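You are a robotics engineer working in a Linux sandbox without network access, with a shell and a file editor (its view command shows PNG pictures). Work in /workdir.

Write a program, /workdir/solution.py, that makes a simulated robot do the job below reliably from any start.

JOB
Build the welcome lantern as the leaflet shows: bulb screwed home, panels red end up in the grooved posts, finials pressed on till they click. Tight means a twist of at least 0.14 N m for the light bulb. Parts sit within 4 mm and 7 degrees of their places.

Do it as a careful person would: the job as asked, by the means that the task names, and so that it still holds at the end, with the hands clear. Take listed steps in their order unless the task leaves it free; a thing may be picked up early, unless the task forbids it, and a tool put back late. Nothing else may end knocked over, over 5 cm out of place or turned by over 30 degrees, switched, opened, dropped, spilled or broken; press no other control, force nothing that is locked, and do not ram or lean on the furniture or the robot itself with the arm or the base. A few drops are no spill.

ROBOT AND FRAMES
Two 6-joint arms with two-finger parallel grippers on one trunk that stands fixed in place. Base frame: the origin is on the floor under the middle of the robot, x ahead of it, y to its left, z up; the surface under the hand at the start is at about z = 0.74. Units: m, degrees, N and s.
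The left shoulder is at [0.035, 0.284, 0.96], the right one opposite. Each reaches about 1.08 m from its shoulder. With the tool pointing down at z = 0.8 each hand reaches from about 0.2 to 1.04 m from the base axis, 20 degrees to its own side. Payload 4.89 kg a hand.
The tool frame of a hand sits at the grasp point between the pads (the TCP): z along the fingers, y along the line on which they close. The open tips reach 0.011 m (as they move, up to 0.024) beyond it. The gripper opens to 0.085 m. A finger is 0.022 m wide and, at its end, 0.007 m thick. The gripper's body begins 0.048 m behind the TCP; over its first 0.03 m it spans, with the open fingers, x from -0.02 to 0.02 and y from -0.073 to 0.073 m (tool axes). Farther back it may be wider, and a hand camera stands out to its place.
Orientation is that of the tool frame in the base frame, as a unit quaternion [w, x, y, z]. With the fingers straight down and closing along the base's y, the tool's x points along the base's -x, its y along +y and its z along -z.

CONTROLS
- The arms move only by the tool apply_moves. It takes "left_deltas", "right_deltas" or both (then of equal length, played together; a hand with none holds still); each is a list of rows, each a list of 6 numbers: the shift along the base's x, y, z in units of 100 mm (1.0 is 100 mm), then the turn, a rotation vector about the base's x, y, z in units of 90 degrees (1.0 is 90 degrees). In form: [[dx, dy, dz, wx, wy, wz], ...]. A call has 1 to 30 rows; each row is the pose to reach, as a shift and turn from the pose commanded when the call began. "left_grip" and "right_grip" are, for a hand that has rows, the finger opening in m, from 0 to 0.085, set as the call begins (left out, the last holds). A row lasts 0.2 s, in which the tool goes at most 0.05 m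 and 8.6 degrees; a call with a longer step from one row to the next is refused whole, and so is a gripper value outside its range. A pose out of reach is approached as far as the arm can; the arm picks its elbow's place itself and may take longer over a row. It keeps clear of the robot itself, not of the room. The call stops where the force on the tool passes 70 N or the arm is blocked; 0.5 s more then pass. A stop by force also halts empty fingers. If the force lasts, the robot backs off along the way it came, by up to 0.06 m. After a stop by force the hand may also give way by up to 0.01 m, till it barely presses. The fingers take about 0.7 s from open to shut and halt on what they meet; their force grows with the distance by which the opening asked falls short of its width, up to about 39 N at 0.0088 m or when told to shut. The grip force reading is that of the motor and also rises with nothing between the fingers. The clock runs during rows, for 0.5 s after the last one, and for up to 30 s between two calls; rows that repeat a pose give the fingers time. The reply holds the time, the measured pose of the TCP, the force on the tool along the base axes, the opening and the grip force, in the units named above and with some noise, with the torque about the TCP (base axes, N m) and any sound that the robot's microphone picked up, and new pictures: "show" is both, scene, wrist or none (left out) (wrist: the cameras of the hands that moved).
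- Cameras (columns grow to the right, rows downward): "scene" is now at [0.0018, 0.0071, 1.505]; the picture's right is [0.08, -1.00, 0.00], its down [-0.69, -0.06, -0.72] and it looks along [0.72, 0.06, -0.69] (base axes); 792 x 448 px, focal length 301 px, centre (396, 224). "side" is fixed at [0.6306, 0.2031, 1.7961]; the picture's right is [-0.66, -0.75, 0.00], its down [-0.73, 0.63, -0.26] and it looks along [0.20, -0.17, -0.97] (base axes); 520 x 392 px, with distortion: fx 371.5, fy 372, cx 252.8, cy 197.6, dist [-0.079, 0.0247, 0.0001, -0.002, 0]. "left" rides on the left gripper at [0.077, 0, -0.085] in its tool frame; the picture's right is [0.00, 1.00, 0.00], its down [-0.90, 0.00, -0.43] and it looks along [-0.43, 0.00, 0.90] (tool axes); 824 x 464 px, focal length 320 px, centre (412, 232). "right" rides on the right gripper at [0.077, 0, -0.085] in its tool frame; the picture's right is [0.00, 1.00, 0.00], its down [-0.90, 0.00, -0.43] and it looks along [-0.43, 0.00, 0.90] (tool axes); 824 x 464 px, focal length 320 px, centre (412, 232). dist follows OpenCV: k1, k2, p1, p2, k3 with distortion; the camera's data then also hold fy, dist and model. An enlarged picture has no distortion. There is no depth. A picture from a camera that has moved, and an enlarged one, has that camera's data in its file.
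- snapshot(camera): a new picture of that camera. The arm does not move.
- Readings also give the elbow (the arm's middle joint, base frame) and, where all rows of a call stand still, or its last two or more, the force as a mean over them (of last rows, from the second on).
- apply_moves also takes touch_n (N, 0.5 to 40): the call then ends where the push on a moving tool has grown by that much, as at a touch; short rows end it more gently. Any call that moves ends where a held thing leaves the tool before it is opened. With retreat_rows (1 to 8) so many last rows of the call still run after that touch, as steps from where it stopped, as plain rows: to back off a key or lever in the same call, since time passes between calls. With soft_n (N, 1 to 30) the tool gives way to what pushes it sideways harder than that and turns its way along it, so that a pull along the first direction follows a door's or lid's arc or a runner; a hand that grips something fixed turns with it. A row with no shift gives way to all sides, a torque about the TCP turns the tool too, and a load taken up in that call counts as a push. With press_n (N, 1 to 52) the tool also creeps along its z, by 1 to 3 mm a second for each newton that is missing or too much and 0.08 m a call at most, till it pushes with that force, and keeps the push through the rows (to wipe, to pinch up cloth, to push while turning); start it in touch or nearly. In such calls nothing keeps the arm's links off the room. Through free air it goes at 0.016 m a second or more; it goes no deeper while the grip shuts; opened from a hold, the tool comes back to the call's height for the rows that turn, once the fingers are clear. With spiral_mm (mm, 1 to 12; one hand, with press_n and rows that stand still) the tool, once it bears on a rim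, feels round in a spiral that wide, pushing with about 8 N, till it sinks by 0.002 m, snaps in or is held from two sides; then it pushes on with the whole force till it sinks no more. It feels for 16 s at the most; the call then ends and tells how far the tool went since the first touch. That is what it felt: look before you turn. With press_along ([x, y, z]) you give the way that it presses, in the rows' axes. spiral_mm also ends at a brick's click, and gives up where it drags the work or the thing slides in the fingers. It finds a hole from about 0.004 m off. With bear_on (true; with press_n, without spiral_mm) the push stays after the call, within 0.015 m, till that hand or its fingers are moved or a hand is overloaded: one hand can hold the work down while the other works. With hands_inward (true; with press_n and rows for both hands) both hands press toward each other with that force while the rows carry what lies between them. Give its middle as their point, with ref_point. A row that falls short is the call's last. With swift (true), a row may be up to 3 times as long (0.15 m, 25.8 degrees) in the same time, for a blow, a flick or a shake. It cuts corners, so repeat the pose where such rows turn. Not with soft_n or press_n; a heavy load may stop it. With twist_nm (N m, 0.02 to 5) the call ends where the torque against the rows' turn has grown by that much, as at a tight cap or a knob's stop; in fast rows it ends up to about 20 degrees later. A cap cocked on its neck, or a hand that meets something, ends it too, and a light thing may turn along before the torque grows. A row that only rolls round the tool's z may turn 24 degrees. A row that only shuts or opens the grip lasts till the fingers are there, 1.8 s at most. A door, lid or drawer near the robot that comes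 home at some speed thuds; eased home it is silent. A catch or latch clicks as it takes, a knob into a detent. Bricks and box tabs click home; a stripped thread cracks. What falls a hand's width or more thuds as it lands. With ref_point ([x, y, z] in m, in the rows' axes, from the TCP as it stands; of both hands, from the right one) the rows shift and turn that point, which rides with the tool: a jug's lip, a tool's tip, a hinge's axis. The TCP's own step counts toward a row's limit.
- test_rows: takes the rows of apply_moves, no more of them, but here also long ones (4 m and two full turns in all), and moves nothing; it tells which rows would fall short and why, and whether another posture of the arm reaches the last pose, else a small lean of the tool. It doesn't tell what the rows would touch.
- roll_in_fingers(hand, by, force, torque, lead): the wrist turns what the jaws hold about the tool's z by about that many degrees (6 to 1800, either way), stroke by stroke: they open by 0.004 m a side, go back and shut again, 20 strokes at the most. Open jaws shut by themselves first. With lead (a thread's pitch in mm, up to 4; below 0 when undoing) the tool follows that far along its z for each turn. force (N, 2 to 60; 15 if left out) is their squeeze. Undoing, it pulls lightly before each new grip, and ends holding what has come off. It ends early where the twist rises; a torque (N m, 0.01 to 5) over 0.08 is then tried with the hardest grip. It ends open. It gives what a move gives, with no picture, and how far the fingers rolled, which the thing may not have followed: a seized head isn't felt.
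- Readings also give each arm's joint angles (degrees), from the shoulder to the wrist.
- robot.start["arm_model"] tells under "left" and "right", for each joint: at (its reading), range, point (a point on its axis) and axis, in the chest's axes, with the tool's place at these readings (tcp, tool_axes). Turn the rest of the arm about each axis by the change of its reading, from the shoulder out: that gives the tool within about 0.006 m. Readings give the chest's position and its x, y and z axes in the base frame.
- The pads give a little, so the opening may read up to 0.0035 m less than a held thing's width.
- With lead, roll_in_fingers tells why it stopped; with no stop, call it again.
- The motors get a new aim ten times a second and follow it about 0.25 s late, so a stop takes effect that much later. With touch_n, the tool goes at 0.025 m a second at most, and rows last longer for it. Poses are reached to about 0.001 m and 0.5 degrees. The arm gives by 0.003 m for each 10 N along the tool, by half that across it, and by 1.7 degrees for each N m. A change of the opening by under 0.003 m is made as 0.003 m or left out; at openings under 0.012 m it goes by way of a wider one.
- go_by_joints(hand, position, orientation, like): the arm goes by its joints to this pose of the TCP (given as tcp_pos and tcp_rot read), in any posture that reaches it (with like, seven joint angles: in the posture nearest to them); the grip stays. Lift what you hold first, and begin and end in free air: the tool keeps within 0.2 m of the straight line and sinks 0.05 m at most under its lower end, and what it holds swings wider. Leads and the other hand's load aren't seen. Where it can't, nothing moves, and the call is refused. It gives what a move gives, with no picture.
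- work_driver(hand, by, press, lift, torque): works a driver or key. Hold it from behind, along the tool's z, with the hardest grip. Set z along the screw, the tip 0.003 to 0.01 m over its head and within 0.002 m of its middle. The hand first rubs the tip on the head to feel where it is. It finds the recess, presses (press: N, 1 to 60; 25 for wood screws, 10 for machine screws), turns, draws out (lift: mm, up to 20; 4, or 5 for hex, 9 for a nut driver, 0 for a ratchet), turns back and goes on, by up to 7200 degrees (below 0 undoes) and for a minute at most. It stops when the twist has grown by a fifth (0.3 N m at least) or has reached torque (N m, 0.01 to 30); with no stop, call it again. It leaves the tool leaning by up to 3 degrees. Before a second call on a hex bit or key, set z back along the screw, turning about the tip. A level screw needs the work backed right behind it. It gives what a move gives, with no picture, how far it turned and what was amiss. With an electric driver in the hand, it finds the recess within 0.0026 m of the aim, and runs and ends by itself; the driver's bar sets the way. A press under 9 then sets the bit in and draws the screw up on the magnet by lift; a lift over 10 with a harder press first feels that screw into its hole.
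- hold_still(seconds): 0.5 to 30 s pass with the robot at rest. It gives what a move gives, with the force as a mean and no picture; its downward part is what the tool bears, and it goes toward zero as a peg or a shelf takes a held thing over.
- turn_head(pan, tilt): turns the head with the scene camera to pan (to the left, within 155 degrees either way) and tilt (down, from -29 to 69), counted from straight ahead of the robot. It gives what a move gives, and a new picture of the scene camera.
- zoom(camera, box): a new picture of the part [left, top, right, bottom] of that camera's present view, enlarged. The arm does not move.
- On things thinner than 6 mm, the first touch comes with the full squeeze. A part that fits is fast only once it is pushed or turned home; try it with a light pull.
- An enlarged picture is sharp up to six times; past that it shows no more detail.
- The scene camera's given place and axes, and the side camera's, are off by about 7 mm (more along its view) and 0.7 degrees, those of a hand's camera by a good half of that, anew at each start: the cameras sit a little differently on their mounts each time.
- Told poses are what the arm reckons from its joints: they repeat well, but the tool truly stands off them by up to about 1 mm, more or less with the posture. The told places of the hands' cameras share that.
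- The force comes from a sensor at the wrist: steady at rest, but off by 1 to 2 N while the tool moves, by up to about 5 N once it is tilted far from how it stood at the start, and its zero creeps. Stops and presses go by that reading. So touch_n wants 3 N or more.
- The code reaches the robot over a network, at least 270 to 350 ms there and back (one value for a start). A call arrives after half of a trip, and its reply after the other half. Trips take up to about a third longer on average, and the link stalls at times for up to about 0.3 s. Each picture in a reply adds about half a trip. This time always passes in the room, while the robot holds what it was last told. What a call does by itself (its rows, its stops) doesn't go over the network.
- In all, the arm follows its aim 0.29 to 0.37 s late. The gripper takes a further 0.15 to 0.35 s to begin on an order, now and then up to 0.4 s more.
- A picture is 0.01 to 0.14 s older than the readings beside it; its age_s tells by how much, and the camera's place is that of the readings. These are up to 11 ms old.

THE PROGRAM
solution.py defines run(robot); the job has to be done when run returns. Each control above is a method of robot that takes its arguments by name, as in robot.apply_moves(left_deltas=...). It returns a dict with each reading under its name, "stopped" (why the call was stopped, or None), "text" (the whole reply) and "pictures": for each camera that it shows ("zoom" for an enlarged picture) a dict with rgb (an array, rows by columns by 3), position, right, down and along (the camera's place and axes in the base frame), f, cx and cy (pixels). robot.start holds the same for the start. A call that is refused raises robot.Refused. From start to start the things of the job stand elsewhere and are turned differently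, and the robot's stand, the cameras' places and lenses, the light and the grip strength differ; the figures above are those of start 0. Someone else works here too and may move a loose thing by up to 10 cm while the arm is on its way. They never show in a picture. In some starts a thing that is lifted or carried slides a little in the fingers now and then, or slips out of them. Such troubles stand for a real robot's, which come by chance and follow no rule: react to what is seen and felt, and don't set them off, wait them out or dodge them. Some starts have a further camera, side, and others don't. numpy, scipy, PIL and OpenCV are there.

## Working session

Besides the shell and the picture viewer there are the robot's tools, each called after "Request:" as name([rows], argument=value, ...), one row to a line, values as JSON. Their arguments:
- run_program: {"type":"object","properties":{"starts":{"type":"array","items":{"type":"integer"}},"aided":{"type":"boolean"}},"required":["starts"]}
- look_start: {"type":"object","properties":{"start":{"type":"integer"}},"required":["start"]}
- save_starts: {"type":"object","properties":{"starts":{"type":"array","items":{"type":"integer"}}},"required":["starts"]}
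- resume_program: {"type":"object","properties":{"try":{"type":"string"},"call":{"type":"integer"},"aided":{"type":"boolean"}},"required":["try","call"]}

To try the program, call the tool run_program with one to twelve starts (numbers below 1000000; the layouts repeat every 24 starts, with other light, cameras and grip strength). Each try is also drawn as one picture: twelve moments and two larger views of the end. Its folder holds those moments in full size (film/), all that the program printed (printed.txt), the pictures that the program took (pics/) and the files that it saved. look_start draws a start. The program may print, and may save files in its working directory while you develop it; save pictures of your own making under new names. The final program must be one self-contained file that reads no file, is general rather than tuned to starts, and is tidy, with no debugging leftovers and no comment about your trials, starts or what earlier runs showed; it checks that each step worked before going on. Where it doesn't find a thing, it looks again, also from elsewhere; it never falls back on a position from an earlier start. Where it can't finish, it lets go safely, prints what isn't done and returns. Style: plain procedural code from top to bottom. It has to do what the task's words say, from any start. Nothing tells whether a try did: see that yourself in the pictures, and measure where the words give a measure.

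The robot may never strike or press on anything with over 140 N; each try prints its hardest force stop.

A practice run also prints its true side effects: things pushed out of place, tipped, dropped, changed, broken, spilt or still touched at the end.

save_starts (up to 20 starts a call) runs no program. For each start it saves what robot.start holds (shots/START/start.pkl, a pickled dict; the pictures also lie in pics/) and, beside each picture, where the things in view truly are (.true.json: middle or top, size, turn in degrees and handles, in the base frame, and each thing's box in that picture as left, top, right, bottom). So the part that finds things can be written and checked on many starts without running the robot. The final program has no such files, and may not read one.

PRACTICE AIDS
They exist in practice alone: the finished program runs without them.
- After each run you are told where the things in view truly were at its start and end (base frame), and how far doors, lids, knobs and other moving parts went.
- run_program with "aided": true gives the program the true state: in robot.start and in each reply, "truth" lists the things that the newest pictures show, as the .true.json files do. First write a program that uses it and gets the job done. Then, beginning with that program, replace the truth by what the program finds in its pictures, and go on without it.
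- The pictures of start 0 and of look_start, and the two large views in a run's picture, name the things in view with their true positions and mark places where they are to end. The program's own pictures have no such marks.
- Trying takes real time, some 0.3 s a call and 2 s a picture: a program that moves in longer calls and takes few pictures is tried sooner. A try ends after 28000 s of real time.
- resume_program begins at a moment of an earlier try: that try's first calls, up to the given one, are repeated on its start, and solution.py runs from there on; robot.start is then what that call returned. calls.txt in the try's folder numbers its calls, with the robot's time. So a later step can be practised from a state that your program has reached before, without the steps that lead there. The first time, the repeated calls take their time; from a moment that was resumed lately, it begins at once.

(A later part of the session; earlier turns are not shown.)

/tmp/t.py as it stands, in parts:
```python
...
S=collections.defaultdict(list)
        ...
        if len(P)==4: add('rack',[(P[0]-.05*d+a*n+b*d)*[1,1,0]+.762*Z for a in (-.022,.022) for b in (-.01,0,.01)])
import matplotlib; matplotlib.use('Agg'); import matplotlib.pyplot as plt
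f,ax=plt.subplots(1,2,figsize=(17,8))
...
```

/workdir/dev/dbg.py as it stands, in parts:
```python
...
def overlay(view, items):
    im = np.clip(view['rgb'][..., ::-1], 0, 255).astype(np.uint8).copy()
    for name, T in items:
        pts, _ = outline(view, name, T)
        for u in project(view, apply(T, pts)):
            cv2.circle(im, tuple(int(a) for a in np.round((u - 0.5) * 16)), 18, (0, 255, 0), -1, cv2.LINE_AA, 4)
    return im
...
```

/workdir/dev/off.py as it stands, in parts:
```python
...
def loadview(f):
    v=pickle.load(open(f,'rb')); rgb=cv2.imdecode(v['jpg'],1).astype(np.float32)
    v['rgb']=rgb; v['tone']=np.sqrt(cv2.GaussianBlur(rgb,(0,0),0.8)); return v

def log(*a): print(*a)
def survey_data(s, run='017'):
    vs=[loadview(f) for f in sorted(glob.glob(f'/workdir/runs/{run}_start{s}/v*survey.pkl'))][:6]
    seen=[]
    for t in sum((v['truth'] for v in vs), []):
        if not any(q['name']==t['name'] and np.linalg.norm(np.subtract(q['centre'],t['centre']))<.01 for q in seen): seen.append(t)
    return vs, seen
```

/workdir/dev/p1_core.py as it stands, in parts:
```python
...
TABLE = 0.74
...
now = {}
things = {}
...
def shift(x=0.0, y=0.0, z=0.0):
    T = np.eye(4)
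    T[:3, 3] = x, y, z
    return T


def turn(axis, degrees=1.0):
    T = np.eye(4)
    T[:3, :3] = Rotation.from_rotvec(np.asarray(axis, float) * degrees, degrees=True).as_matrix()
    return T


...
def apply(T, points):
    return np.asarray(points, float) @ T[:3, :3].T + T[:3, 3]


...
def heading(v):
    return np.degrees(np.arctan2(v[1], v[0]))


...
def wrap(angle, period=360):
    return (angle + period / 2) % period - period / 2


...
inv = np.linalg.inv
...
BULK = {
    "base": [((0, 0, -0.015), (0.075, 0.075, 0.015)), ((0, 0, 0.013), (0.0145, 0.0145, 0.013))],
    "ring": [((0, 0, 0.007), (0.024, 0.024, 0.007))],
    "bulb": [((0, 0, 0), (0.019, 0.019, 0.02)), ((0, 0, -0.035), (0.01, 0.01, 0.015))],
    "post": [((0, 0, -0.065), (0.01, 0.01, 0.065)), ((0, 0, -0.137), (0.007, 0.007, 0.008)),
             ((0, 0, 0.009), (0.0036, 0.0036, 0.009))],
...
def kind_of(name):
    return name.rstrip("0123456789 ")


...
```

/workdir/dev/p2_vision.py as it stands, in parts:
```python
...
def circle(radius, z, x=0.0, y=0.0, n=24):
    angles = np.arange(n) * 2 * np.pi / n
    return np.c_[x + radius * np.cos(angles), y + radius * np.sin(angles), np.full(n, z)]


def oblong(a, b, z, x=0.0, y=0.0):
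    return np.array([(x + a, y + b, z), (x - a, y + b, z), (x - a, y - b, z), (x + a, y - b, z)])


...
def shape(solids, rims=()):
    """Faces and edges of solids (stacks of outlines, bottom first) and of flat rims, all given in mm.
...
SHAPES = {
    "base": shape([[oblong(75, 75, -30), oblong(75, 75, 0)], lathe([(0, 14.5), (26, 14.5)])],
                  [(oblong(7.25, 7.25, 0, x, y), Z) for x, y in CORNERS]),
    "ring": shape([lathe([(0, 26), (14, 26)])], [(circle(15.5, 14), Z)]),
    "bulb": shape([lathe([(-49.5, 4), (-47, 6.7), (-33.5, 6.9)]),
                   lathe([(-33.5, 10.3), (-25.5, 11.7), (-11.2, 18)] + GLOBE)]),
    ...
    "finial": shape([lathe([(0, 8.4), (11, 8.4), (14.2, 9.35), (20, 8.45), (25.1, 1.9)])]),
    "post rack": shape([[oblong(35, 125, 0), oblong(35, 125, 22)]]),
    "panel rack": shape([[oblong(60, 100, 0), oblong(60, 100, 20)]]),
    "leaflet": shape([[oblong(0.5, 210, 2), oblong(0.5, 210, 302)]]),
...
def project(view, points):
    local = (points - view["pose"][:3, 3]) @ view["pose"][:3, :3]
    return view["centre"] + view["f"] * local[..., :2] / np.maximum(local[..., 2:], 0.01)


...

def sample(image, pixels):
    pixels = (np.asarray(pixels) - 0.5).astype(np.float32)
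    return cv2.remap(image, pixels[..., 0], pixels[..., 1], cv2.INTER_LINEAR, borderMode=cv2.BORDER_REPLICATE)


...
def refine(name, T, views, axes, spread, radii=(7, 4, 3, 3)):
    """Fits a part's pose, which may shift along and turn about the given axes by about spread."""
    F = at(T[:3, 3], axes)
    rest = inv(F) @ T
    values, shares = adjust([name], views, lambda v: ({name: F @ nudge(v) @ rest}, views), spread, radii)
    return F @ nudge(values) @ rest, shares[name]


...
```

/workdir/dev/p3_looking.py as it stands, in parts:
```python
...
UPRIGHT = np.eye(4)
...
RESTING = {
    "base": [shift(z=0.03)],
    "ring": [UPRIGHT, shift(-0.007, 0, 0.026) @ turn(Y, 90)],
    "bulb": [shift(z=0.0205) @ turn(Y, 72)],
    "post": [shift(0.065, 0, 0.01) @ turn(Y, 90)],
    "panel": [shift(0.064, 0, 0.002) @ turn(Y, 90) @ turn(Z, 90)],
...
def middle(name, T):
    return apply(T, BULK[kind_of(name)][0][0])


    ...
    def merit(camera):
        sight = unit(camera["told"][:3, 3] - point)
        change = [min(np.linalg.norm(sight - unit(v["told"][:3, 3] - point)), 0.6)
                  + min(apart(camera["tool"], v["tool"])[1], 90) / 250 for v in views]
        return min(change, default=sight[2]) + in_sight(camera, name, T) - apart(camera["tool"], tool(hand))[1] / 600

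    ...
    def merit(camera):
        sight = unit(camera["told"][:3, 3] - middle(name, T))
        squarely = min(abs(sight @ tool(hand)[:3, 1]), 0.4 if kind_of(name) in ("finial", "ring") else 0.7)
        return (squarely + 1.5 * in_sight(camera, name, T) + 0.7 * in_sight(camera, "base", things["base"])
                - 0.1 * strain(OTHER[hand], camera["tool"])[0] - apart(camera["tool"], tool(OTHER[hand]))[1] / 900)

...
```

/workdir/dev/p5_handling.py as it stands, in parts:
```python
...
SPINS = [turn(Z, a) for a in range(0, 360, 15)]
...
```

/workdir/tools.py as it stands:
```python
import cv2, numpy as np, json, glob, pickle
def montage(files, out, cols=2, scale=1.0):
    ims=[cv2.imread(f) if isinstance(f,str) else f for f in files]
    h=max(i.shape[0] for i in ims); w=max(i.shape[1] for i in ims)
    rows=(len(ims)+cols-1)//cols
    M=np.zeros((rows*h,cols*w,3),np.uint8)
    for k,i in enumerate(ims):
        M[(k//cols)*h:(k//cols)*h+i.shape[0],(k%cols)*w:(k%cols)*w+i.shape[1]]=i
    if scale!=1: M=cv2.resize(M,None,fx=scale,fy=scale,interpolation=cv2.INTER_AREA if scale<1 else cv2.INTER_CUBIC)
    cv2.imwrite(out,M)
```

```bash
cd /workdir && python3 - <<'E'
s=open('/tmp/t.py').read()
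s=s[:s.index('import matplotlib')]+'''
for k in S:
    A=np.array(S[k]); F=np.c_[A[:,1],A[:,0]-A[:,1],A[:,1]-A[:,2]]
    print('%7s'%k,len(A),*[' %s '%n+str(np.percentile(F[:,i],[5,20,50,80,95]).round(2)) for i,n in enumerate('L r y'.split())])
'''
open('/tmp/t.py','w').write(s)
E
python3 /tmp/t.py
```

```text
  table 2185  L [-1.62 -0.61 -0.    0.06  0.1 ]  r [-0.01 -0.01 -0.    0.16  0.36]  y [-0.03 -0.02 -0.    0.12  0.29]
   base 1631  L [-0.98 -0.84 -0.71 -0.46 -0.37]  r [0.15 0.18 0.3  0.33 0.35]  y [0.04 0.08 0.21 0.26 0.29]
   post 778  L [-2.21 -1.57 -1.25 -1.06 -0.85]  r [0.21 0.29 0.35 0.4  0.48]  y [0.14 0.26 0.35 0.41 0.5 ]
   blue 620  L [-2.49 -2.26 -1.79 -1.22 -0.88]  r [-0.47 -0.19  0.05  0.68  1.58]  y [-0.87 -0.75 -0.48  0.1   0.29]
  frame 305  L [-0.93 -0.77 -0.64 -0.52 -0.43]  r [0.17 0.2  0.24 0.29 0.33]  y [0.06 0.09 0.13 0.19 0.26]
   bulb 390  L [-0.81  0.08  0.15  0.18  0.22]  r [-0.03 -0.03 -0.02 -0.01  0.01]  y [-0.08 -0.07 -0.05 -0.03  0.  ]
 finial 895  L [-0.73 -0.56 -0.28 -0.01  0.12]  r [0.01 0.05 0.12 0.2  0.25]  y [0.1  0.26 0.43 0.72 0.88]
   rack 355  L [-0.68 -0.19 -0.12 -0.06 -0.02]  r [0.06 0.07 0.09 0.11 0.15]  y [0.14 0.16 0.2  0.23 0.26]
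   ring 1299  L [-0.78 -0.44 -0.06  0.14  0.23]  r [-0.02  0.01  0.07  0.19  0.24]  y [0.   0.12 0.41 0.63 0.74]
    red 579  L [-2.57 -2.31 -1.98 -1.33 -0.68]  r [0.23 0.63 1.43 1.63 1.73]  y [-0.09  0.01  0.07  0.15  0.26]
```

```bash
cd /workdir && cat > dev/p4_finding.py <<'E'


# ---------------------------------------------------------------- finding things by their colours

def lattice(xs, ys, zs):
    return np.array(list(itertools.product(xs, ys, zs)), float)


def border(a, b, z, n=6):
    corners = oblong(a, b, z)
    return np.vstack([np.linspace(p, q, n, endpoint=False) for p, q in zip(corners, np.roll(corners, -1, 0))])


def ball(radius, z=0.0):
    return np.vstack([circle(radius * np.cos(a), z + radius * np.sin(a), n=n) for a, n in ((-0.8, 5), (0, 8), (0.8, 5))])


# What marks each kind: colours that are (weight above zero) or are not to be seen at points of its own frame, in mm.
MARKS = {
    "leaflet": [("white", 1, lattice([0], np.linspace(-200, 200, 11), [10, 60, 120])),
                ("white", -0.5, lattice([0], np.linspace(-200, 200, 11), [-10])),
                ("white", -0.5, lattice([0], [-222, 222], [10, 60, 120]))],
    "base": [("wood", 0.5, border(68, 68, -2)), ("wood", 0.5, border(32, 32, -2, 3)), ("wood", -0.5, border(88, 88, -8))],
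    "frame": [("wood", 0.5, border(69, 69, -2)), ("wood", 0.5, border(48, 48, -2)),
              ("wood", -0.3, border(85, 85, -4)), ("wood", -0.3, border(28, 28, -4, 3))],
    "post rack": [("pine", 0.7, border(28, 118, 20, 8)), ("wood", 0.4, lattice([0], np.arange(-100, 101, 10), [70, 130])),
                  ("pine", -0.5, border(46, 136, 12, 8))],
    "panel rack": [("pine", 0.6, border(54, 94, 18, 8)), ("silk", 0.6, lattice([-35, 0, 35], [-75, -25, 25, 75], [50, 115])),
                   ("pine", -0.5, border(71, 111, 10, 8))],
    "post": [("wood", 1, lattice([-6, 6], [-6, 6], np.linspace(-124, -6, 8))),
             ("wood", -0.3, lattice([-18, 18], [-18, 18], np.linspace(-120, -10, 5)))],
    "panel": [("red", 0.5, lattice([-38, -15, 15, 38], [0], [-11, -26, -42])),
              ("blue", 0.5, lattice([-38, -15, 15, 38], [0], [-58, -85, -117]))],
    "ring": [("brass", 1, np.vstack([circle(21, z, n=12) for z in (3, 11)])),
             ("brass", -0.4, circle(37, 7)), ("brass", -0.2, circle(4, 9, n=4))],
    "bulb": [("white", 1, np.vstack([ball(13), circle(5, -22, n=4)])), ("white", -0.7, ball(34))],
    "finial": [("brass", 1, np.vstack([circle(4, z, n=4) for z in (4, 12, 19)])), ("brass", -0.7, ball(25, 12))],
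}
PLAN = np.stack(np.meshgrid(np.arange(0.46, 1.25, 0.004), np.arange(-0.8, 0.8, 0.004), [TABLE], indexing="ij"), -1)[:, :, 0]
chance = np.random.default_rng(1)


def rise(values, low, high):
    return np.clip((values - low) / (high - low), 0, 1)


def robot_mask(view):
    mask = np.ones(view["rgb"].shape[:2], np.float32)
    depths = apply(inv(view["pose"]), view["robot"][:, :3])
    for pixel, depth, radius in zip(project(view, view["robot"][:, :3]), depths, view["robot"][:, 3]):
        if depth[2] > radius + 0.02:
            size = view["f"] * (radius + 0.003) * np.linalg.norm(depth) / depth[2] ** 2
            cv2.circle(mask, tuple(int(v) for v in pixel), int(size), 0, -1)
    return mask


def sort_colours(view):
    """Adds maps of the parts' colours to a view. They are judged against the colour of the table."""
    view["free"] = robot_mask(view)
    logs = np.log(view["tone"] ** 2 + 8)
    pixels = project(view, PLAN[38:135:2, 60:340:2])
    bare = sample(logs, pixels)[sample(view["free"], pixels, cv2.BORDER_CONSTANT) > 0.99]
    r, g, b = (logs - np.median(bare[bare[:, 1] >= np.percentile(bare[:, 1], 35)], 0)).transpose(2, 0, 1)
    redness, yellowness = r - g, g - b
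    red, blue = rise(redness, 0.5, 0.8), rise(-yellowness, 0.15, 0.35)
    view["colours"] = {
        "table": rise(g, -0.4, -0.25) * rise(-abs(redness), -0.06, -0.04) * rise(-abs(yellowness), -0.06, -0.04),
        "wood": rise(redness, 0.08, 0.14) * rise(-g, 0.2, 0.35) * rise(1.6 * redness - yellowness, -0.05, 0.03) * (1 - red),
        "pine": rise(yellowness, 0.07, 0.13) * rise(g, -0.7, -0.45) * rise(yellowness - redness, -0.02, 0.04),
        "brass": rise(yellowness - 1.4 * np.maximum(redness, 0), 0.04, 0.16),
        "white": rise(-cv2.GaussianBlur(yellowness, (0, 0), 1.5), 0.012, 0.04) * rise(g, -0.2, -0.05),
        "red": red, "blue": blue, "silk": np.maximum(np.maximum(red, blue), rise(-g, 1.3, 1.8)),
    }
    return view


def blank_out(views, name, T):
    """Takes a thing that is known out of the views, so that it is not mistaken for another."""
    for view in views:
        faces = project(view, apply(T, SHAPES[kind_of(name)]["faces"]))
        mask = np.zeros(view["free"].shape, np.uint8)
        for face in np.clip(faces, -5000, 5000).round().astype(np.int32):
            cv2.fillConvexPoly(mask, face, 1)
        view["free"] = view["free"] * (1 - cv2.dilate(mask, np.ones((5, 5), np.uint8)))


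def votes(views, colour):
    return [(view, np.dstack([view["colours"][colour] * view["free"], view["free"]])) for view in views]


def evidence(ballots, points):
    """How clearly the views show a colour at these points; where they are blanked out they have no say."""
    total = sum(sample(image, project(view, points), cv2.BORDER_CONSTANT) for view, image in ballots)
    return (total[..., 0] + 0.15) / (total[..., 1] + 0.6)


def likeness(kind, ballots, poses):
    """For each pose, how well a thing of this kind there would explain the colours."""
    return sum(weight * evidence(ballots[colour], points / 1000 @ poses[:, :3, :3].transpose(0, 2, 1)
                                 + poses[:, None, :3, 3]).mean(1) for colour, weight, points in MARKS[kind])


def improve(kind, merit, poses, spread, rounds=14):
    """A random search that starts from the best of these poses; spread gives its first steps (shift, turn)."""
    for k in range(rounds):
        parents = poses[np.argsort(-merit(poses))[:max(3, 30 - 3 * k)]]
        poses = np.repeat(parents, 240 // len(parents), 0)
        steps = chance.normal(size=(len(poses), 6)) * spread * 0.82 ** k
        centres = poses @ np.r_[BULK[kind][0][0], 1]
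        poses[:, :3, :3] = Rotation.from_rotvec(steps[:, 3:], degrees=True).as_matrix() @ poses[:, :3, :3]
        poses[:, :3, 3] = centres[:, :3] + steps[:, :3] - poses[:, :3, :3] @ BULK[kind][0][0]
        poses = np.concatenate([parents, poses])
    merits = merit(poses)
    return poses[merits.argmax()], merits.max()


def hot_spots(kind, ballots, height, count=4):
    """The places on the table over which the kind's main colour is densest at this height."""
    density = evidence(ballots[MARKS[kind][0][0]], PLAN + height * Z) * now["table top"]
    size = np.median(BULK[kind][0][1])
    density = cv2.GaussianBlur(density, (0, 0), size / 0.004 * 0.6)
    spots = []
    for _ in range(count):
        spots.append(PLAN.reshape(-1, 3)[density.argmax()])
        density[np.linalg.norm(PLAN - spots[-1], axis=2) < size + 0.03] = 0
    return spots


def find_resting(kind, ballots, rests):
    """The likeliest place of a thing that rests on the table in one of these ways, and its likeness."""
    size = np.median(BULK[kind][0][1])
    found = []
    for rest in rests:
        for spot in hot_spots(kind, ballots, apply(rest, MARKS[kind][0][2][0] / 1000)[2]):
            poses = np.array([shift(*spot) @ S @ rest for S in SPINS])
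            found.append(improve(kind, lambda P: likeness(kind, ballots, P), poses, np.array([1, 1, 0, 0, 0, 0]) * (size / 4 + 0.003) + [0, 0, 0, 0, 0, 8]))
    return max(found, key=lambda f: f[1])


def find_table(views):
    """Finds the table's top and the line of its front edge."""
    top = (evidence(votes(views, "table"), PLAN) > 0.4).astype(np.uint8)
    labels, stats = cv2.connectedComponentsWithStats(cv2.morphologyEx(top, cv2.MORPH_OPEN, np.ones((3, 3))))[1:3]
    top = labels == 1 + stats[1:, cv2.CC_STAT_AREA].argmax()
    front = PLAN[top.argmax(0), np.arange(top.shape[1])][75:325]
    x, slope = least_squares(lambda v: v[0] + v[1] * front[:, 1] - front[:, 0], [np.median(front[:, 0]), 0],
                             loss="cauchy", f_scale=0.004).x
    now["table"] = shift(x - 0.002, 0, TABLE) @ turn(Z, -np.degrees(np.arctan(slope)))
    hull = cv2.convexHull(np.argwhere(top)[:, ::-1].astype(np.int32))
    now["table top"] = cv2.fillConvexPoly(np.zeros(top.shape, np.float32), hull, 1)
E
python3 - <<'E'
import re
s=open('/workdir/dev/p2_vision.py').read()
s=s.replace('''def sample(image, pixels):
    pixels = (np.asarray(pixels) - 0.5).astype(np.float32)
    return cv2.remap(image, pixels[..., 0], pixels[..., 1], cv2.INTER_LINEAR, borderMode=cv2.BORDER_REPLICATE)''','''def sample(image, pixels, border=cv2.BORDER_REPLICATE):
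    pixels = (np.clip(pixels, -100, 2000) - 0.5).astype(np.float32)
    return cv2.remap(image, pixels, None, cv2.INTER_LINEAR, borderMode=border)''')
open('/workdir/dev/p2_vision.py','w').write(s)
E
cat > dev/t5.py <<'E'
exec(open('/workdir/dev/off.py').read())
import time
REST=dict(RESTING, leaflet=[turn(Y,29)], frame=[shift(z=.022)], **{'post rack':[UPRIGHT],'panel rack':[UPRIGHT]}); REST['ring']=[UPRIGHT]
ims=[]
for s in map(int,sys.argv[1:]):
    t0=time.time()
    vs,tr=survey_data(s); things.clear()
    for v in vs: sort_colours(v)
    find_table(vs); out=['%d table %.3f %.1f'%(s,now['table'][0,3],heading(now['table'][:,0]))]
    for name in ['leaflet','base','frame','panel rack','post rack','ring','bulb']+['finial %d'%k for k in range(5)]:
        kind=kind_of(name); ballots={c:votes(vs,c) for c,_,_ in MARKS[kind]}
        T,m=find_resting(kind,ballots,REST[kind]); things[name]=T; blank_out(vs,name,T)
        c=[t for t in tr if t['name'].endswith(kind)]
        e=''
        if c:
            t=min(c,key=lambda t:np.linalg.norm(t['centre']-middle(name,T))); e='/%.0f'%(1000*np.linalg.norm((t['centre']-middle(name,T))[:2]))
            if kind in('base','frame'): e+='/%.0f'%wrap(t['yaw']-heading(T[:,0]),90)
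        out.append('%s %.2f%s'%(name[:6] if kind!='finial' else 'f',m,e))
    print(*out,'%.0fs'%(time.time()-t0),sep=' | ')
    for k in (2,4):
        vs[k]['around']={}; ims.append(overlay(vs[k],list(things.items())))
montage(ims[:12],'pics/m.png',3,.75)
E
python3 dev/t5.py $(seq 24 35)
```

```text
24 table 0.578 -0.0 | leafle 0.57 | base 0.87/2/0 | frame 0.86/2/-1 | panel  0.74 | post r 0.67 | ring 0.63/4 | bulb 0.57/7 | f 0.84/1 | f 0.83/4 | f 0.82/2 | f 0.79/4 | f 0.49/10 | 3s
25 table 0.582 0.0 | leafle 0.62 | base 0.88/1/1 | frame 0.86/6/0 | panel  0.28 | post r 0.37 | ring 0.88/5 | bulb 0.75/5 | f 0.84/4 | f 0.83/4 | f 0.82/4 | f 0.80/6 | f 0.35/5 | 3s
26 table 0.579 -0.3 | leafle 0.57 | base 0.87/3/0 | frame 0.86/6/2 | panel  0.30 | post r 0.51 | ring 0.87/3 | bulb 0.66/9 | f 0.84/3 | f 0.83/1 | f 0.80/4 | f 0.73/4 | f 0.38/9 | 3s
27 table 0.574 -0.0 | leafle 0.59 | base 0.85/1/-0 | frame 0.86/0/-0 | panel  0.69 | post r 0.66 | ring 0.85/1 | bulb 0.57/9 | f 0.80/3 | f 0.75/2 | f 0.70/1 | f 0.70/4 | f 0.36/7 | 3s
28 table 0.554 -0.8 | leafle 0.57 | base 0.86/3/-0 | frame 0.86/3/-1 | panel  0.67 | post r 0.69 | ring 0.85/2 | bulb 0.46/16 | f 0.81/3 | f 0.81/5 | f 0.80/1 | f 0.72/1 | f 0.40/11 | 3s
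29 table 0.582 -0.0 | leafle 0.49 | base 0.86/4/2 | frame 0.86/5/-0 | panel  0.28 | post r 0.36 | ring 0.46/8 | bulb 0.39/12 | f 0.80/4 | f 0.79/4 | f 0.79/4 | f 0.78/4 | f 0.19/229 | 3s
30 table 0.577 0.2 | leafle 0.56 | base 0.83/4/-1 | frame 0.83/3/0 | panel  0.29 | post r 0.38 | ring 0.87/1 | bulb 0.25/14 | f 0.80/4 | f 0.79/4 | f 0.77/2 | f 0.71/2 | f 0.36/8 | 3s
31 table 0.582 0.1 | leafle 0.57 | base 0.87/3/1 | frame 0.86/3/-2 | panel  0.29 | post r 0.37 | ring 0.85/2 | bulb 0.72/12 | f 0.83/8 | f 0.77/6 | f 0.76/3 | f 0.76/3 | f 0.22/295 | 3s
32 table 0.576 0.3 | leafle 0.51 | base 0.76/12/-1 | frame 0.77/9/0 | panel  0.27 | post r 0.45 | ring 0.57/10 | bulb 0.54/16 | f 0.79/11 | f 0.72/9 | f 0.56/10 | f 0.54/9 | f 0.44/6 | 3s
33 table 0.582 0.0 | leafle 0.54 | base 0.86/6/-0 | frame 0.83/4/-1 | panel  0.29 | post r 0.38 | ring 0.69/9 | bulb 0.37/9 | f 0.78/5 | f 0.74/9 | f 0.69/5 | f 0.67/7 | f 0.44/6 | 3s
34 table 0.578 0.3 | leafle 0.50 | base 0.86/5/1 | frame 0.87/3/1 | panel  0.69 | post r 0.67 | ring 0.78/4 | bulb 0.39/12 | f 0.86/2 | f 0.83/2 | f 0.83/2 | f 0.81/1 | f 0.38/12 | 3s
35 table 0.574 0.6 | leafle 0.55 | base 0.87/2/-0 | frame 0.86/2/2 | panel  0.29 | post r 0.35 | ring 0.66/1 | bulb 0.71/3 | f 0.85/3 | f 0.82/3 | f 0.81/2 | f 0.75/1 | f 0.38/7 | 3s
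```

```bash
cd /workdir && cat > /tmp/t.py <<'E'
exec(open('/workdir/dev/off.py').read())
ims=[]
pal={'wood':(40,80,160),'pine':(0,200,0),'brass':(0,200,255),'white':(255,255,255),'red':(0,0,255),'blue':(255,0,0)}
for s,k in ((29,2),(29,5),(30,1),(30,2),(33,2),(34,5)):
    v=sort_colours(survey_data(s)[0][k]); im=np.zeros(v['rgb'].shape,np.float32)
    for c,p in pal.items():
        w=v['colours'][c][...,None]; im=im*(1-w)+w*np.array(p)
    im=im*(0.3+0.7*v['free'][...,None])+ (1-v['free'][...,None])*40
    ims+=[v['rgb'][:330,:,::-1].astype(np.uint8), im[:330].astype(np.uint8)]
montage(ims,'pics/m.png',2,.85)
E
python3 /tmp/t.py
```

```text
(no output)
```

View /workdir/pics/m.png

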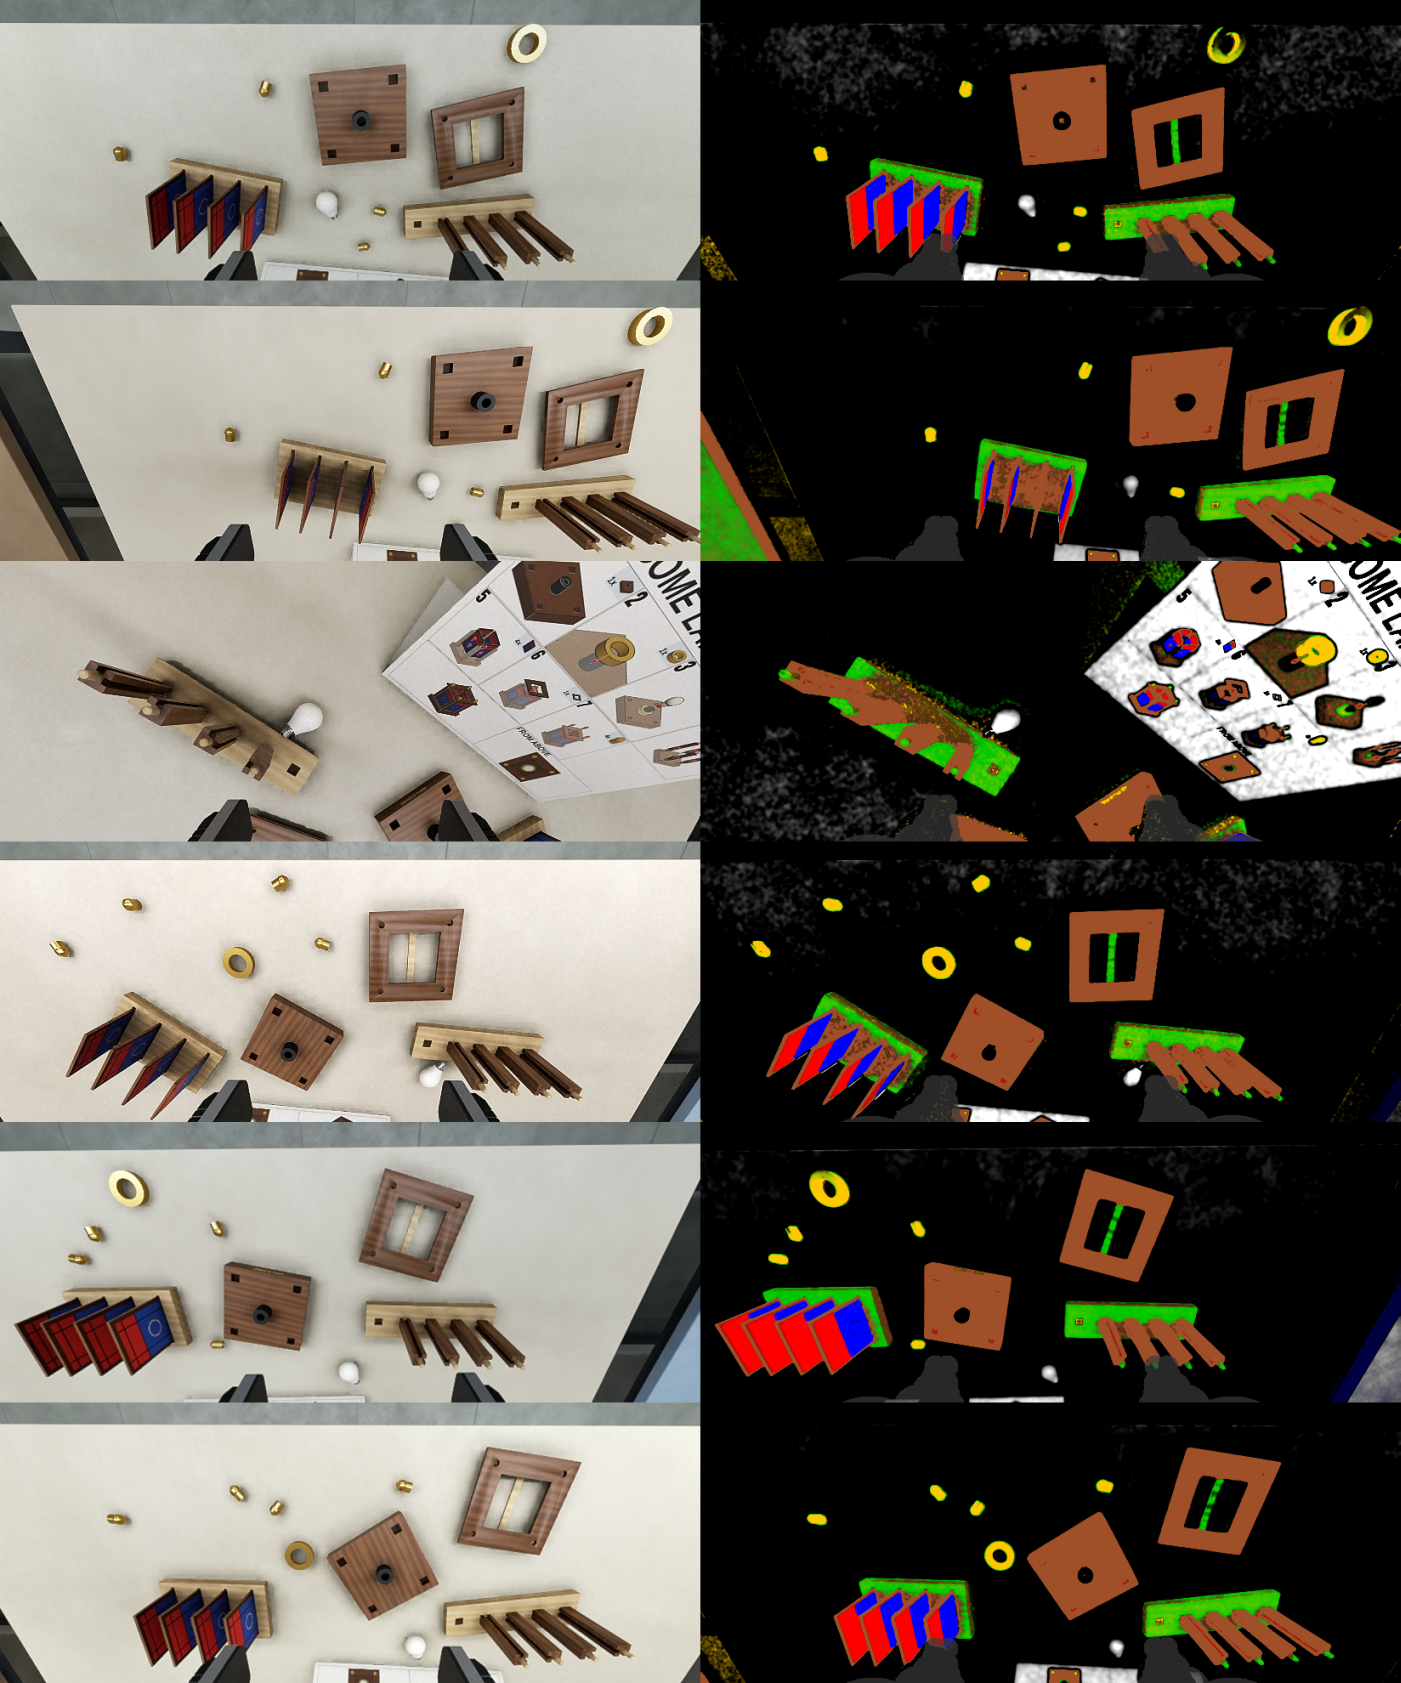

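```bash
cd /workdir && python3 - <<'E'
s=open('/workdir/dev/p4_finding.py').read()
s=s.replace('''    "leaflet": [("white", 1, lattice([0], np.linspace(-200, 200, 11), [10, 60, 120])),
                ("white", -0.5, lattice([0], np.linspace(-200, 200, 11), [-10])),
                ("white", -0.5, lattice([0], [-222, 222], [10, 60, 120]))],''','''    "leaflet": [("paper", 1, lattice([0], np.linspace(-200, 200, 11), [10, 60, 120])),
                ("paper", -0.5, lattice([0], np.linspace(-200, 200, 11), [-10])),
                ("paper", -0.5, lattice([0], [-222, 222], [10, 60, 120]))],''')
s=s.replace('''[("pine", 0.6, border(54, 94, 18, 8)), ("silk", 0.6, lattice([-35, 0, 35], [-75, -25, 25, 75], [50, 115])),''','''[("silk", 0.6, lattice([-35, 0, 35], [-75, -25, 25, 75], [115, 50])), ("pine", 0.6, border(54, 94, 18, 8)),''')
s=s.replace('''    view["colours"] = {
''','''    plain = rise(g, -0.45, -0.3) * rise(-abs(yellowness), -0.1, -0.06) * view["free"]
    nearby = cv2.blur(cv2.blur(np.dstack([b * plain, plain]), (61, 61)), (61, 61))
    view["colours"] = {
''')
s=s.replace('''        "white": rise(-cv2.GaussianBlur(yellowness, (0, 0), 1.5), 0.012, 0.04) * rise(g, -0.2, -0.05),
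''','''        "paper": rise(-cv2.GaussianBlur(yellowness, (0, 0), 1.5), 0.012, 0.04) * rise(g, -0.2, -0.05),
        "white": rise(b - nearby[..., 0] / (nearby[..., 1] + 0.01) - yellowness, 0.06, 0.17),
''')
open('/workdir/dev/p4_finding.py','w').write(s)
E
python3 dev/t5.py $(seq 24 35)
```

```text
24 table 0.578 -0.0 | leafle 0.57 | base 0.87/2/0 | frame 0.86/2/-1 | panel  0.74 | post r 0.67 | ring 0.63/4 | bulb 0.63/10 | f 0.84/1 | f 0.83/4 | f 0.82/2 | f 0.79/4 | f 0.49/10 | 3s
25 table 0.582 0.0 | leafle 0.62 | base 0.88/1/1 | frame 0.86/6/0 | panel  0.71 | post r 0.73 | ring 0.88/5 | bulb 0.76/8 | f 0.84/4 | f 0.83/4 | f 0.82/4 | f 0.80/6 | f 0.35/5 | 3s
26 table 0.579 -0.3 | leafle 0.57 | base 0.87/3/0 | frame 0.86/6/2 | panel  0.74 | post r 0.73 | ring 0.87/3 | bulb 0.67/12 | f 0.84/3 | f 0.83/1 | f 0.80/4 | f 0.73/4 | f 0.36/9 | 3s
27 table 0.574 -0.0 | leafle 0.59 | base 0.85/1/-0 | frame 0.86/0/-0 | panel  0.69 | post r 0.66 | ring 0.85/1 | bulb 0.65/10 | f 0.80/3 | f 0.75/2 | f 0.70/1 | f 0.70/4 | f 0.36/7 | 3s
28 table 0.554 -0.8 | leafle 0.57 | base 0.86/3/-0 | frame 0.86/3/-1 | panel  0.67 | post r 0.69 | ring 0.85/2 | bulb 0.53/404 | f 0.81/3 | f 0.81/5 | f 0.80/1 | f 0.72/1 | f 0.40/11 | 3s
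29 table 0.582 -0.0 | leafle 0.49 | base 0.86/4/2 | frame 0.86/5/-0 | panel  0.74 | post r 0.70 | ring 0.46/8 | bulb 0.54/290 | f 0.80/4 | f 0.79/4 | f 0.79/4 | f 0.78/4 | f 0.19/229 | 3s
30 table 0.577 0.2 | leafle 0.56 | base 0.83/4/-1 | frame 0.83/3/0 | panel  0.61 | post r 0.68 | ring 0.87/1 | bulb 0.63/13 | f 0.80/4 | f 0.79/4 | f 0.77/2 | f 0.71/2 | f 0.36/8 | 3s
31 table 0.582 0.1 | leafle 0.57 | base 0.87/3/1 | frame 0.86/3/-2 | panel  0.71 | post r 0.71 | ring 0.85/2 | bulb 0.71/15 | f 0.83/8 | f 0.77/6 | f 0.76/3 | f 0.76/3 | f 0.22/295 | 3s
32 table 0.576 0.3 | leafle 0.51 | base 0.76/12/-1 | frame 0.77/9/0 | panel  0.52 | post r 0.58 | ring 0.57/10 | bulb 0.58/17 | f 0.79/11 | f 0.72/9 | f 0.56/10 | f 0.54/9 | f 0.44/6 | 3s
33 table 0.582 0.0 | leafle 0.54 | base 0.86/6/-0 | frame 0.83/4/-1 | panel  0.72 | post r 0.65 | ring 0.69/9 | bulb 0.64/10 | f 0.78/5 | f 0.74/9 | f 0.69/5 | f 0.67/7 | f 0.44/6 | 3s
34 table 0.578 0.3 | leafle 0.50 | base 0.86/5/1 | frame 0.87/3/1 | panel  0.69 | post r 0.67 | ring 0.78/4 | bulb 0.55/724 | f 0.86/2 | f 0.83/2 | f 0.83/2 | f 0.81/1 | f 0.38/12 | 3s
35 table 0.574 0.6 | leafle 0.55 | base 0.87/2/-0 | frame 0.86/2/2 | panel  0.73 | post r 0.70 | ring 0.72/2 | bulb 0.71/4 | f 0.85/3 | f 0.82/3 | f 0.81/2 | f 0.75/1 | f 0.38/7 | 3s
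```

View /workdir/pics/m.png

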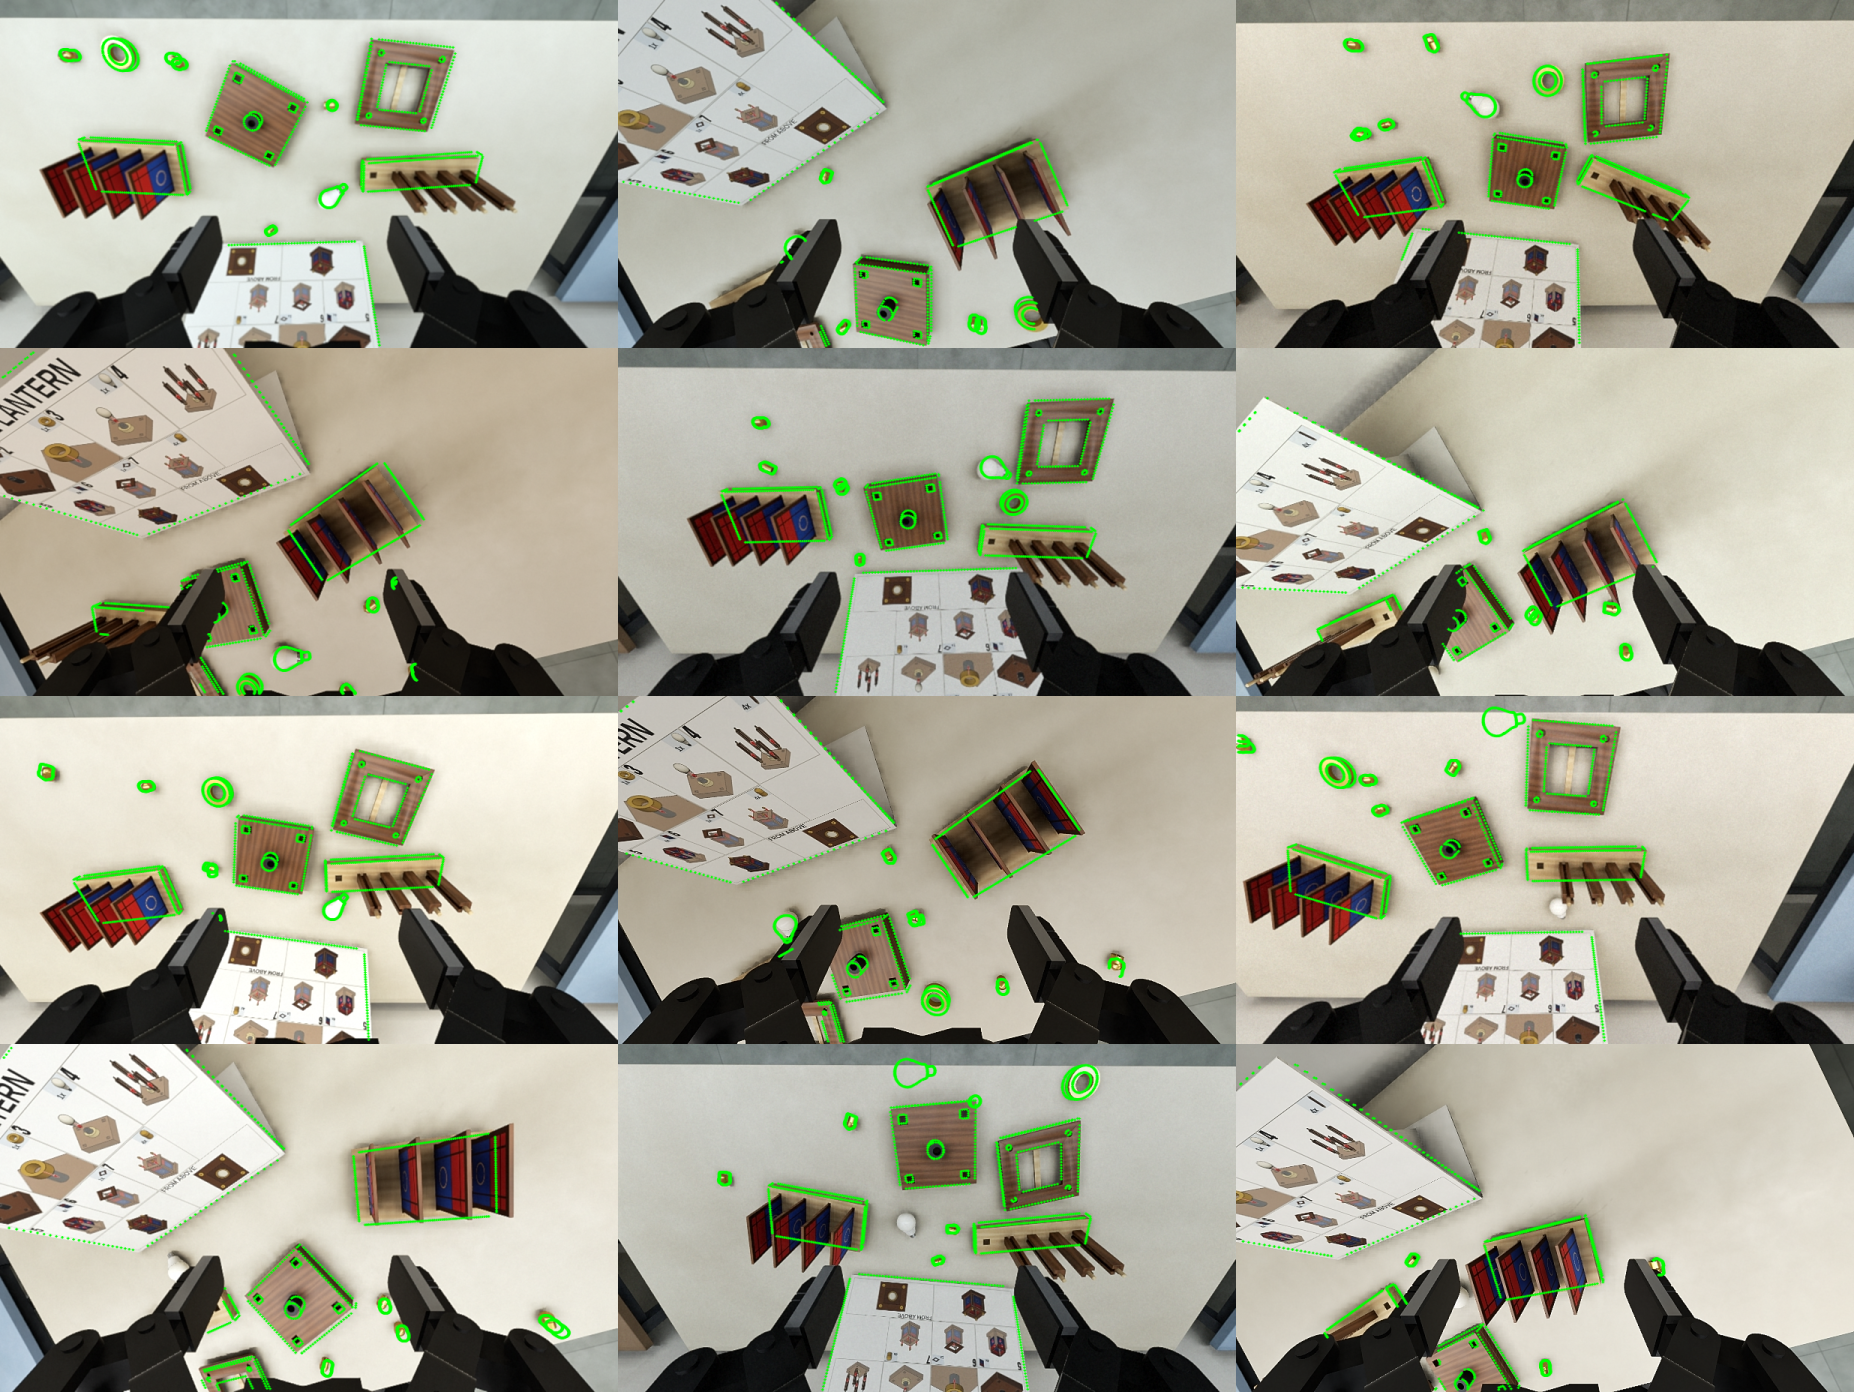

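```bash
cd /workdir && python3 - <<'E'
s=open('/workdir/dev/p4_finding.py').read()
s=s.replace('''    plain = rise(g, -0.45, -0.3) * rise(-abs(yellowness), -0.1, -0.06) * view["free"]
    nearby = cv2.blur(cv2.blur(np.dstack([b * plain, plain]), (61, 61)), (61, 61))
''','''    plain = rise(g, -0.35, -0.2) * rise(yellowness, -0.05, -0.02) * rise(-yellowness, -0.1, -0.06) * view["free"]
    sums = cv2.blur(cv2.blur(np.dstack([g * plain, yellowness * plain, plain]), (51, 51)), (51, 51))
    smooth = cv2.GaussianBlur(yellowness, (0, 0), 1.5)
    brighter, whiter = g - sums[..., 0] / (sums[..., 2] + 0.01), sums[..., 1] / (sums[..., 2] + 0.01) - smooth
''')
s=s.replace('''rise(-cv2.GaussianBlur(yellowness, (0, 0), 1.5), 0.012, 0.04) * rise(g, -0.2, -0.05),''','''rise(-smooth, 0.012, 0.04) * rise(g, -0.2, -0.05),''')
s=s.replace('''rise(b - nearby[..., 0] / (nearby[..., 1] + 0.01) - yellowness, 0.06, 0.17),''','''rise(whiter, 0.01, 0.03) * rise(brighter, -0.12, 0.02),''')
open('/workdir/dev/p4_finding.py','w').write(s)
s=open('/workdir/dev/t5.py').read()
s=s.replace("'ring','bulb']+['finial %d'%k for k in range(5)]","'ring']+['finial %d'%k for k in range(4)]+['bulb','bulb 2']").replace("    print(*out,","    print(out[0],*out[-2:],")
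open('/workdir/dev/t5.py','w').write(s)
E
python3 dev/t5.py $(seq 24 35)
```

```text
24 table 0.578 -0.0 | bulb 0.66/6 | bulb 2 0.19/286 | 3s
25 table 0.582 0.0 | bulb 0.77/9 | bulb 2 0.50/505 | 3s
26 table 0.579 -0.3 | bulb 0.69/9 | bulb 2 0.48/525 | 3s
27 table 0.574 -0.0 | bulb 0.68/9 | bulb 2 0.39/414 | 3s
28 table 0.554 -0.8 | bulb 0.63/15 | bulb 2 0.24/227 | 3s
29 table 0.582 -0.0 | bulb 0.60/12 | bulb 2 0.42/346 | 3s
30 table 0.577 0.2 | bulb 0.64/12 | bulb 2 0.46/557 | 3s
31 table 0.582 0.1 | bulb 0.74/11 | bulb 2 0.26/633 | 3s
32 table 0.576 0.3 | bulb 0.58/16 | bulb 2 0.33/533 | 2s
33 table 0.582 0.0 | bulb 0.65/8 | bulb 2 0.37/224 | 3s
34 table 0.578 0.3 | bulb 0.62/11 | bulb 2 0.44/303 | 3s
35 table 0.574 0.6 | bulb 0.73/4 | bulb 2 0.47/569 | 3s
```

```bash
cd /workdir && python3 - <<'E'
s=open('/workdir/dev/t5.py').read()
s=s.replace("        out.append(","""        if kind=='bulb':
            for v in vs: v['around']={k:x for k,x in things.items() if k!=name}
            e+=' %s edge %s'%(T[:2,3].round(2), np.round([refine(name,T,[v],UPRIGHT,(.004,.004,0,0,0,10),(4,3))[1] for v in vs],1))
        out.append(""")
open('/tmp/t.py','w').write(s)
E
python3 /tmp/t.py $(seq 24 35)
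```

```text
24 table 0.578 -0.0 | bulb 0.66/6 [0.93 0.15] edge [0.6 0.9 0.5 0.6 0.7 0.5] | bulb 2 0.19/286 [ 1.09 -0.08] edge [0.6 0.4 0.5 0.5 0.4 0.5] | 3s
25 table 0.582 0.0 | bulb 0.77/9 [ 0.72 -0.01] edge [0.6 0.7 0.5 0.8 0.5 0.8] | bulb 2 0.50/505 [ 1.17 -0.25] edge [0.  0.  0.  0.5 0.4 0. ] | 3s
26 table 0.579 -0.3 | bulb 0.69/9 [0.75 0.23] edge [0.5 0.8 0.5 0.  0.  0.6] | bulb 2 0.48/525 [ 1.18 -0.06] edge [0.  0.  0.  0.  0.5 0.7] | 3s
27 table 0.574 -0.0 | bulb 0.68/9 [0.97 0.15] edge [0.6 0.4 0.8 0.4 0.6 0.6] | bulb 2 0.39/414 [ 1.19 -0.19] edge [0.  0.  0.  0.5 0.4 0.5] | 3s
28 table 0.554 -0.8 | bulb 0.63/15 [0.97 0.13] edge [0.8 0.5 0.8 0.4 0.6 0.8] | bulb 2 0.24/227 [1.19 0.22] edge [0.6 0.5 0.  0.  0.  0. ] | 3s
29 table 0.582 -0.0 | bulb 0.60/12 [0.88 0.05] edge [0.7 0.7 0.9 0.7 0.8 0.8] | bulb 2 0.42/346 [ 1.2 -0.1] edge [0.  0.  0.  0.  0.5 0.7] | 3s
30 table 0.577 0.2 | bulb 0.64/12 [0.97 0.27] edge [0.6 0.8 0.7 0.6 0.6 0.6] | bulb 2 0.46/557 [ 1.18 -0.24] edge [0.  0.  0.  0.6 0.5 0.7] | 3s
31 table 0.582 0.1 | bulb 0.74/11 [0.67 0.07] edge [0.6 0.8 0.9 0.5 0.5 0.5] | bulb 2 0.26/633 [ 1.21 -0.28] edge [0.  0.  0.  0.6 0.4 0. ] | 3s
32 table 0.576 0.3 | bulb 0.58/16 [0.66 0.1 ] edge [0.5 0.5 0.7 0.6 0.7 0.6] | bulb 2 0.33/533 [1.15 0.35] edge [0.5 0.2 0.  0.  0.  0. ] | 3s
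33 table 0.582 0.0 | bulb 0.65/8 [1.  0.1] edge [0.8 0.5 0.8 0.4 0.4 0.5] | bulb 2 0.37/224 [1.22 0.13] edge [0.  0.4 0.5 0.  0.  0. ] | 3s
34 table 0.578 0.3 | bulb 0.62/11 [0.98 0.04] edge [0.8 0.7 0.8 0.8 0.6 0.8] | bulb 2 0.44/303 [ 1.19 -0.18] edge [0.  0.  0.  0.5 0.4 0.7] | 3s
35 table 0.574 0.6 | bulb 0.73/4 [0.67 0.2 ] edge [0.5 0.5 0.6 0.  0.  0.4] | bulb 2 0.47/569 [ 1.18 -0.04] edge [0.  0.  0.6 0.  0.5 0.6] | 3s
```

```bash
cd /workdir
cat > dev/t6.py <<'E'
exec(open('/workdir/dev/off.py').read())
def cases(run):
    fs=sorted(glob.glob(f'/workdir/runs/{run}/v*_held*.pkl'))
    ex={}
    for f in sorted(glob.glob(f'/workdir/runs/{run}/v*_examine*.pkl')):
        v=pickle.load(open(f,'rb')); ex[v['hand']]=inv(v['told'])@v['pose']
    for k in range(0,len(fs)-3,4):
        vs=[loadview(f) for f in fs[k:k+4]]; vs=[vs[3]]+vs[:3]
        for v in vs: v['pose']=v['told']@ex[v['hand']]
        yield os.path.basename(fs[k+3]), vs
if __name__=='__main__':
    ims=[]
    for f,vs in cases('015_start1'):
        if f[1:4] in ('065','103'):
            hand=vs[1]['hand']; name=vs[1]['held'][hand][0]; A=vs[1]['around']
            for v in vs: ims.append(overlay(dict(v,around=A),[(n,A[n]) for n in A if kind_of(n) in ('base','post') or n==name]))
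    montage(ims,'pics/m.png',2,.85)
E
python3 dev/t6.py
```

```text
(no output)
```

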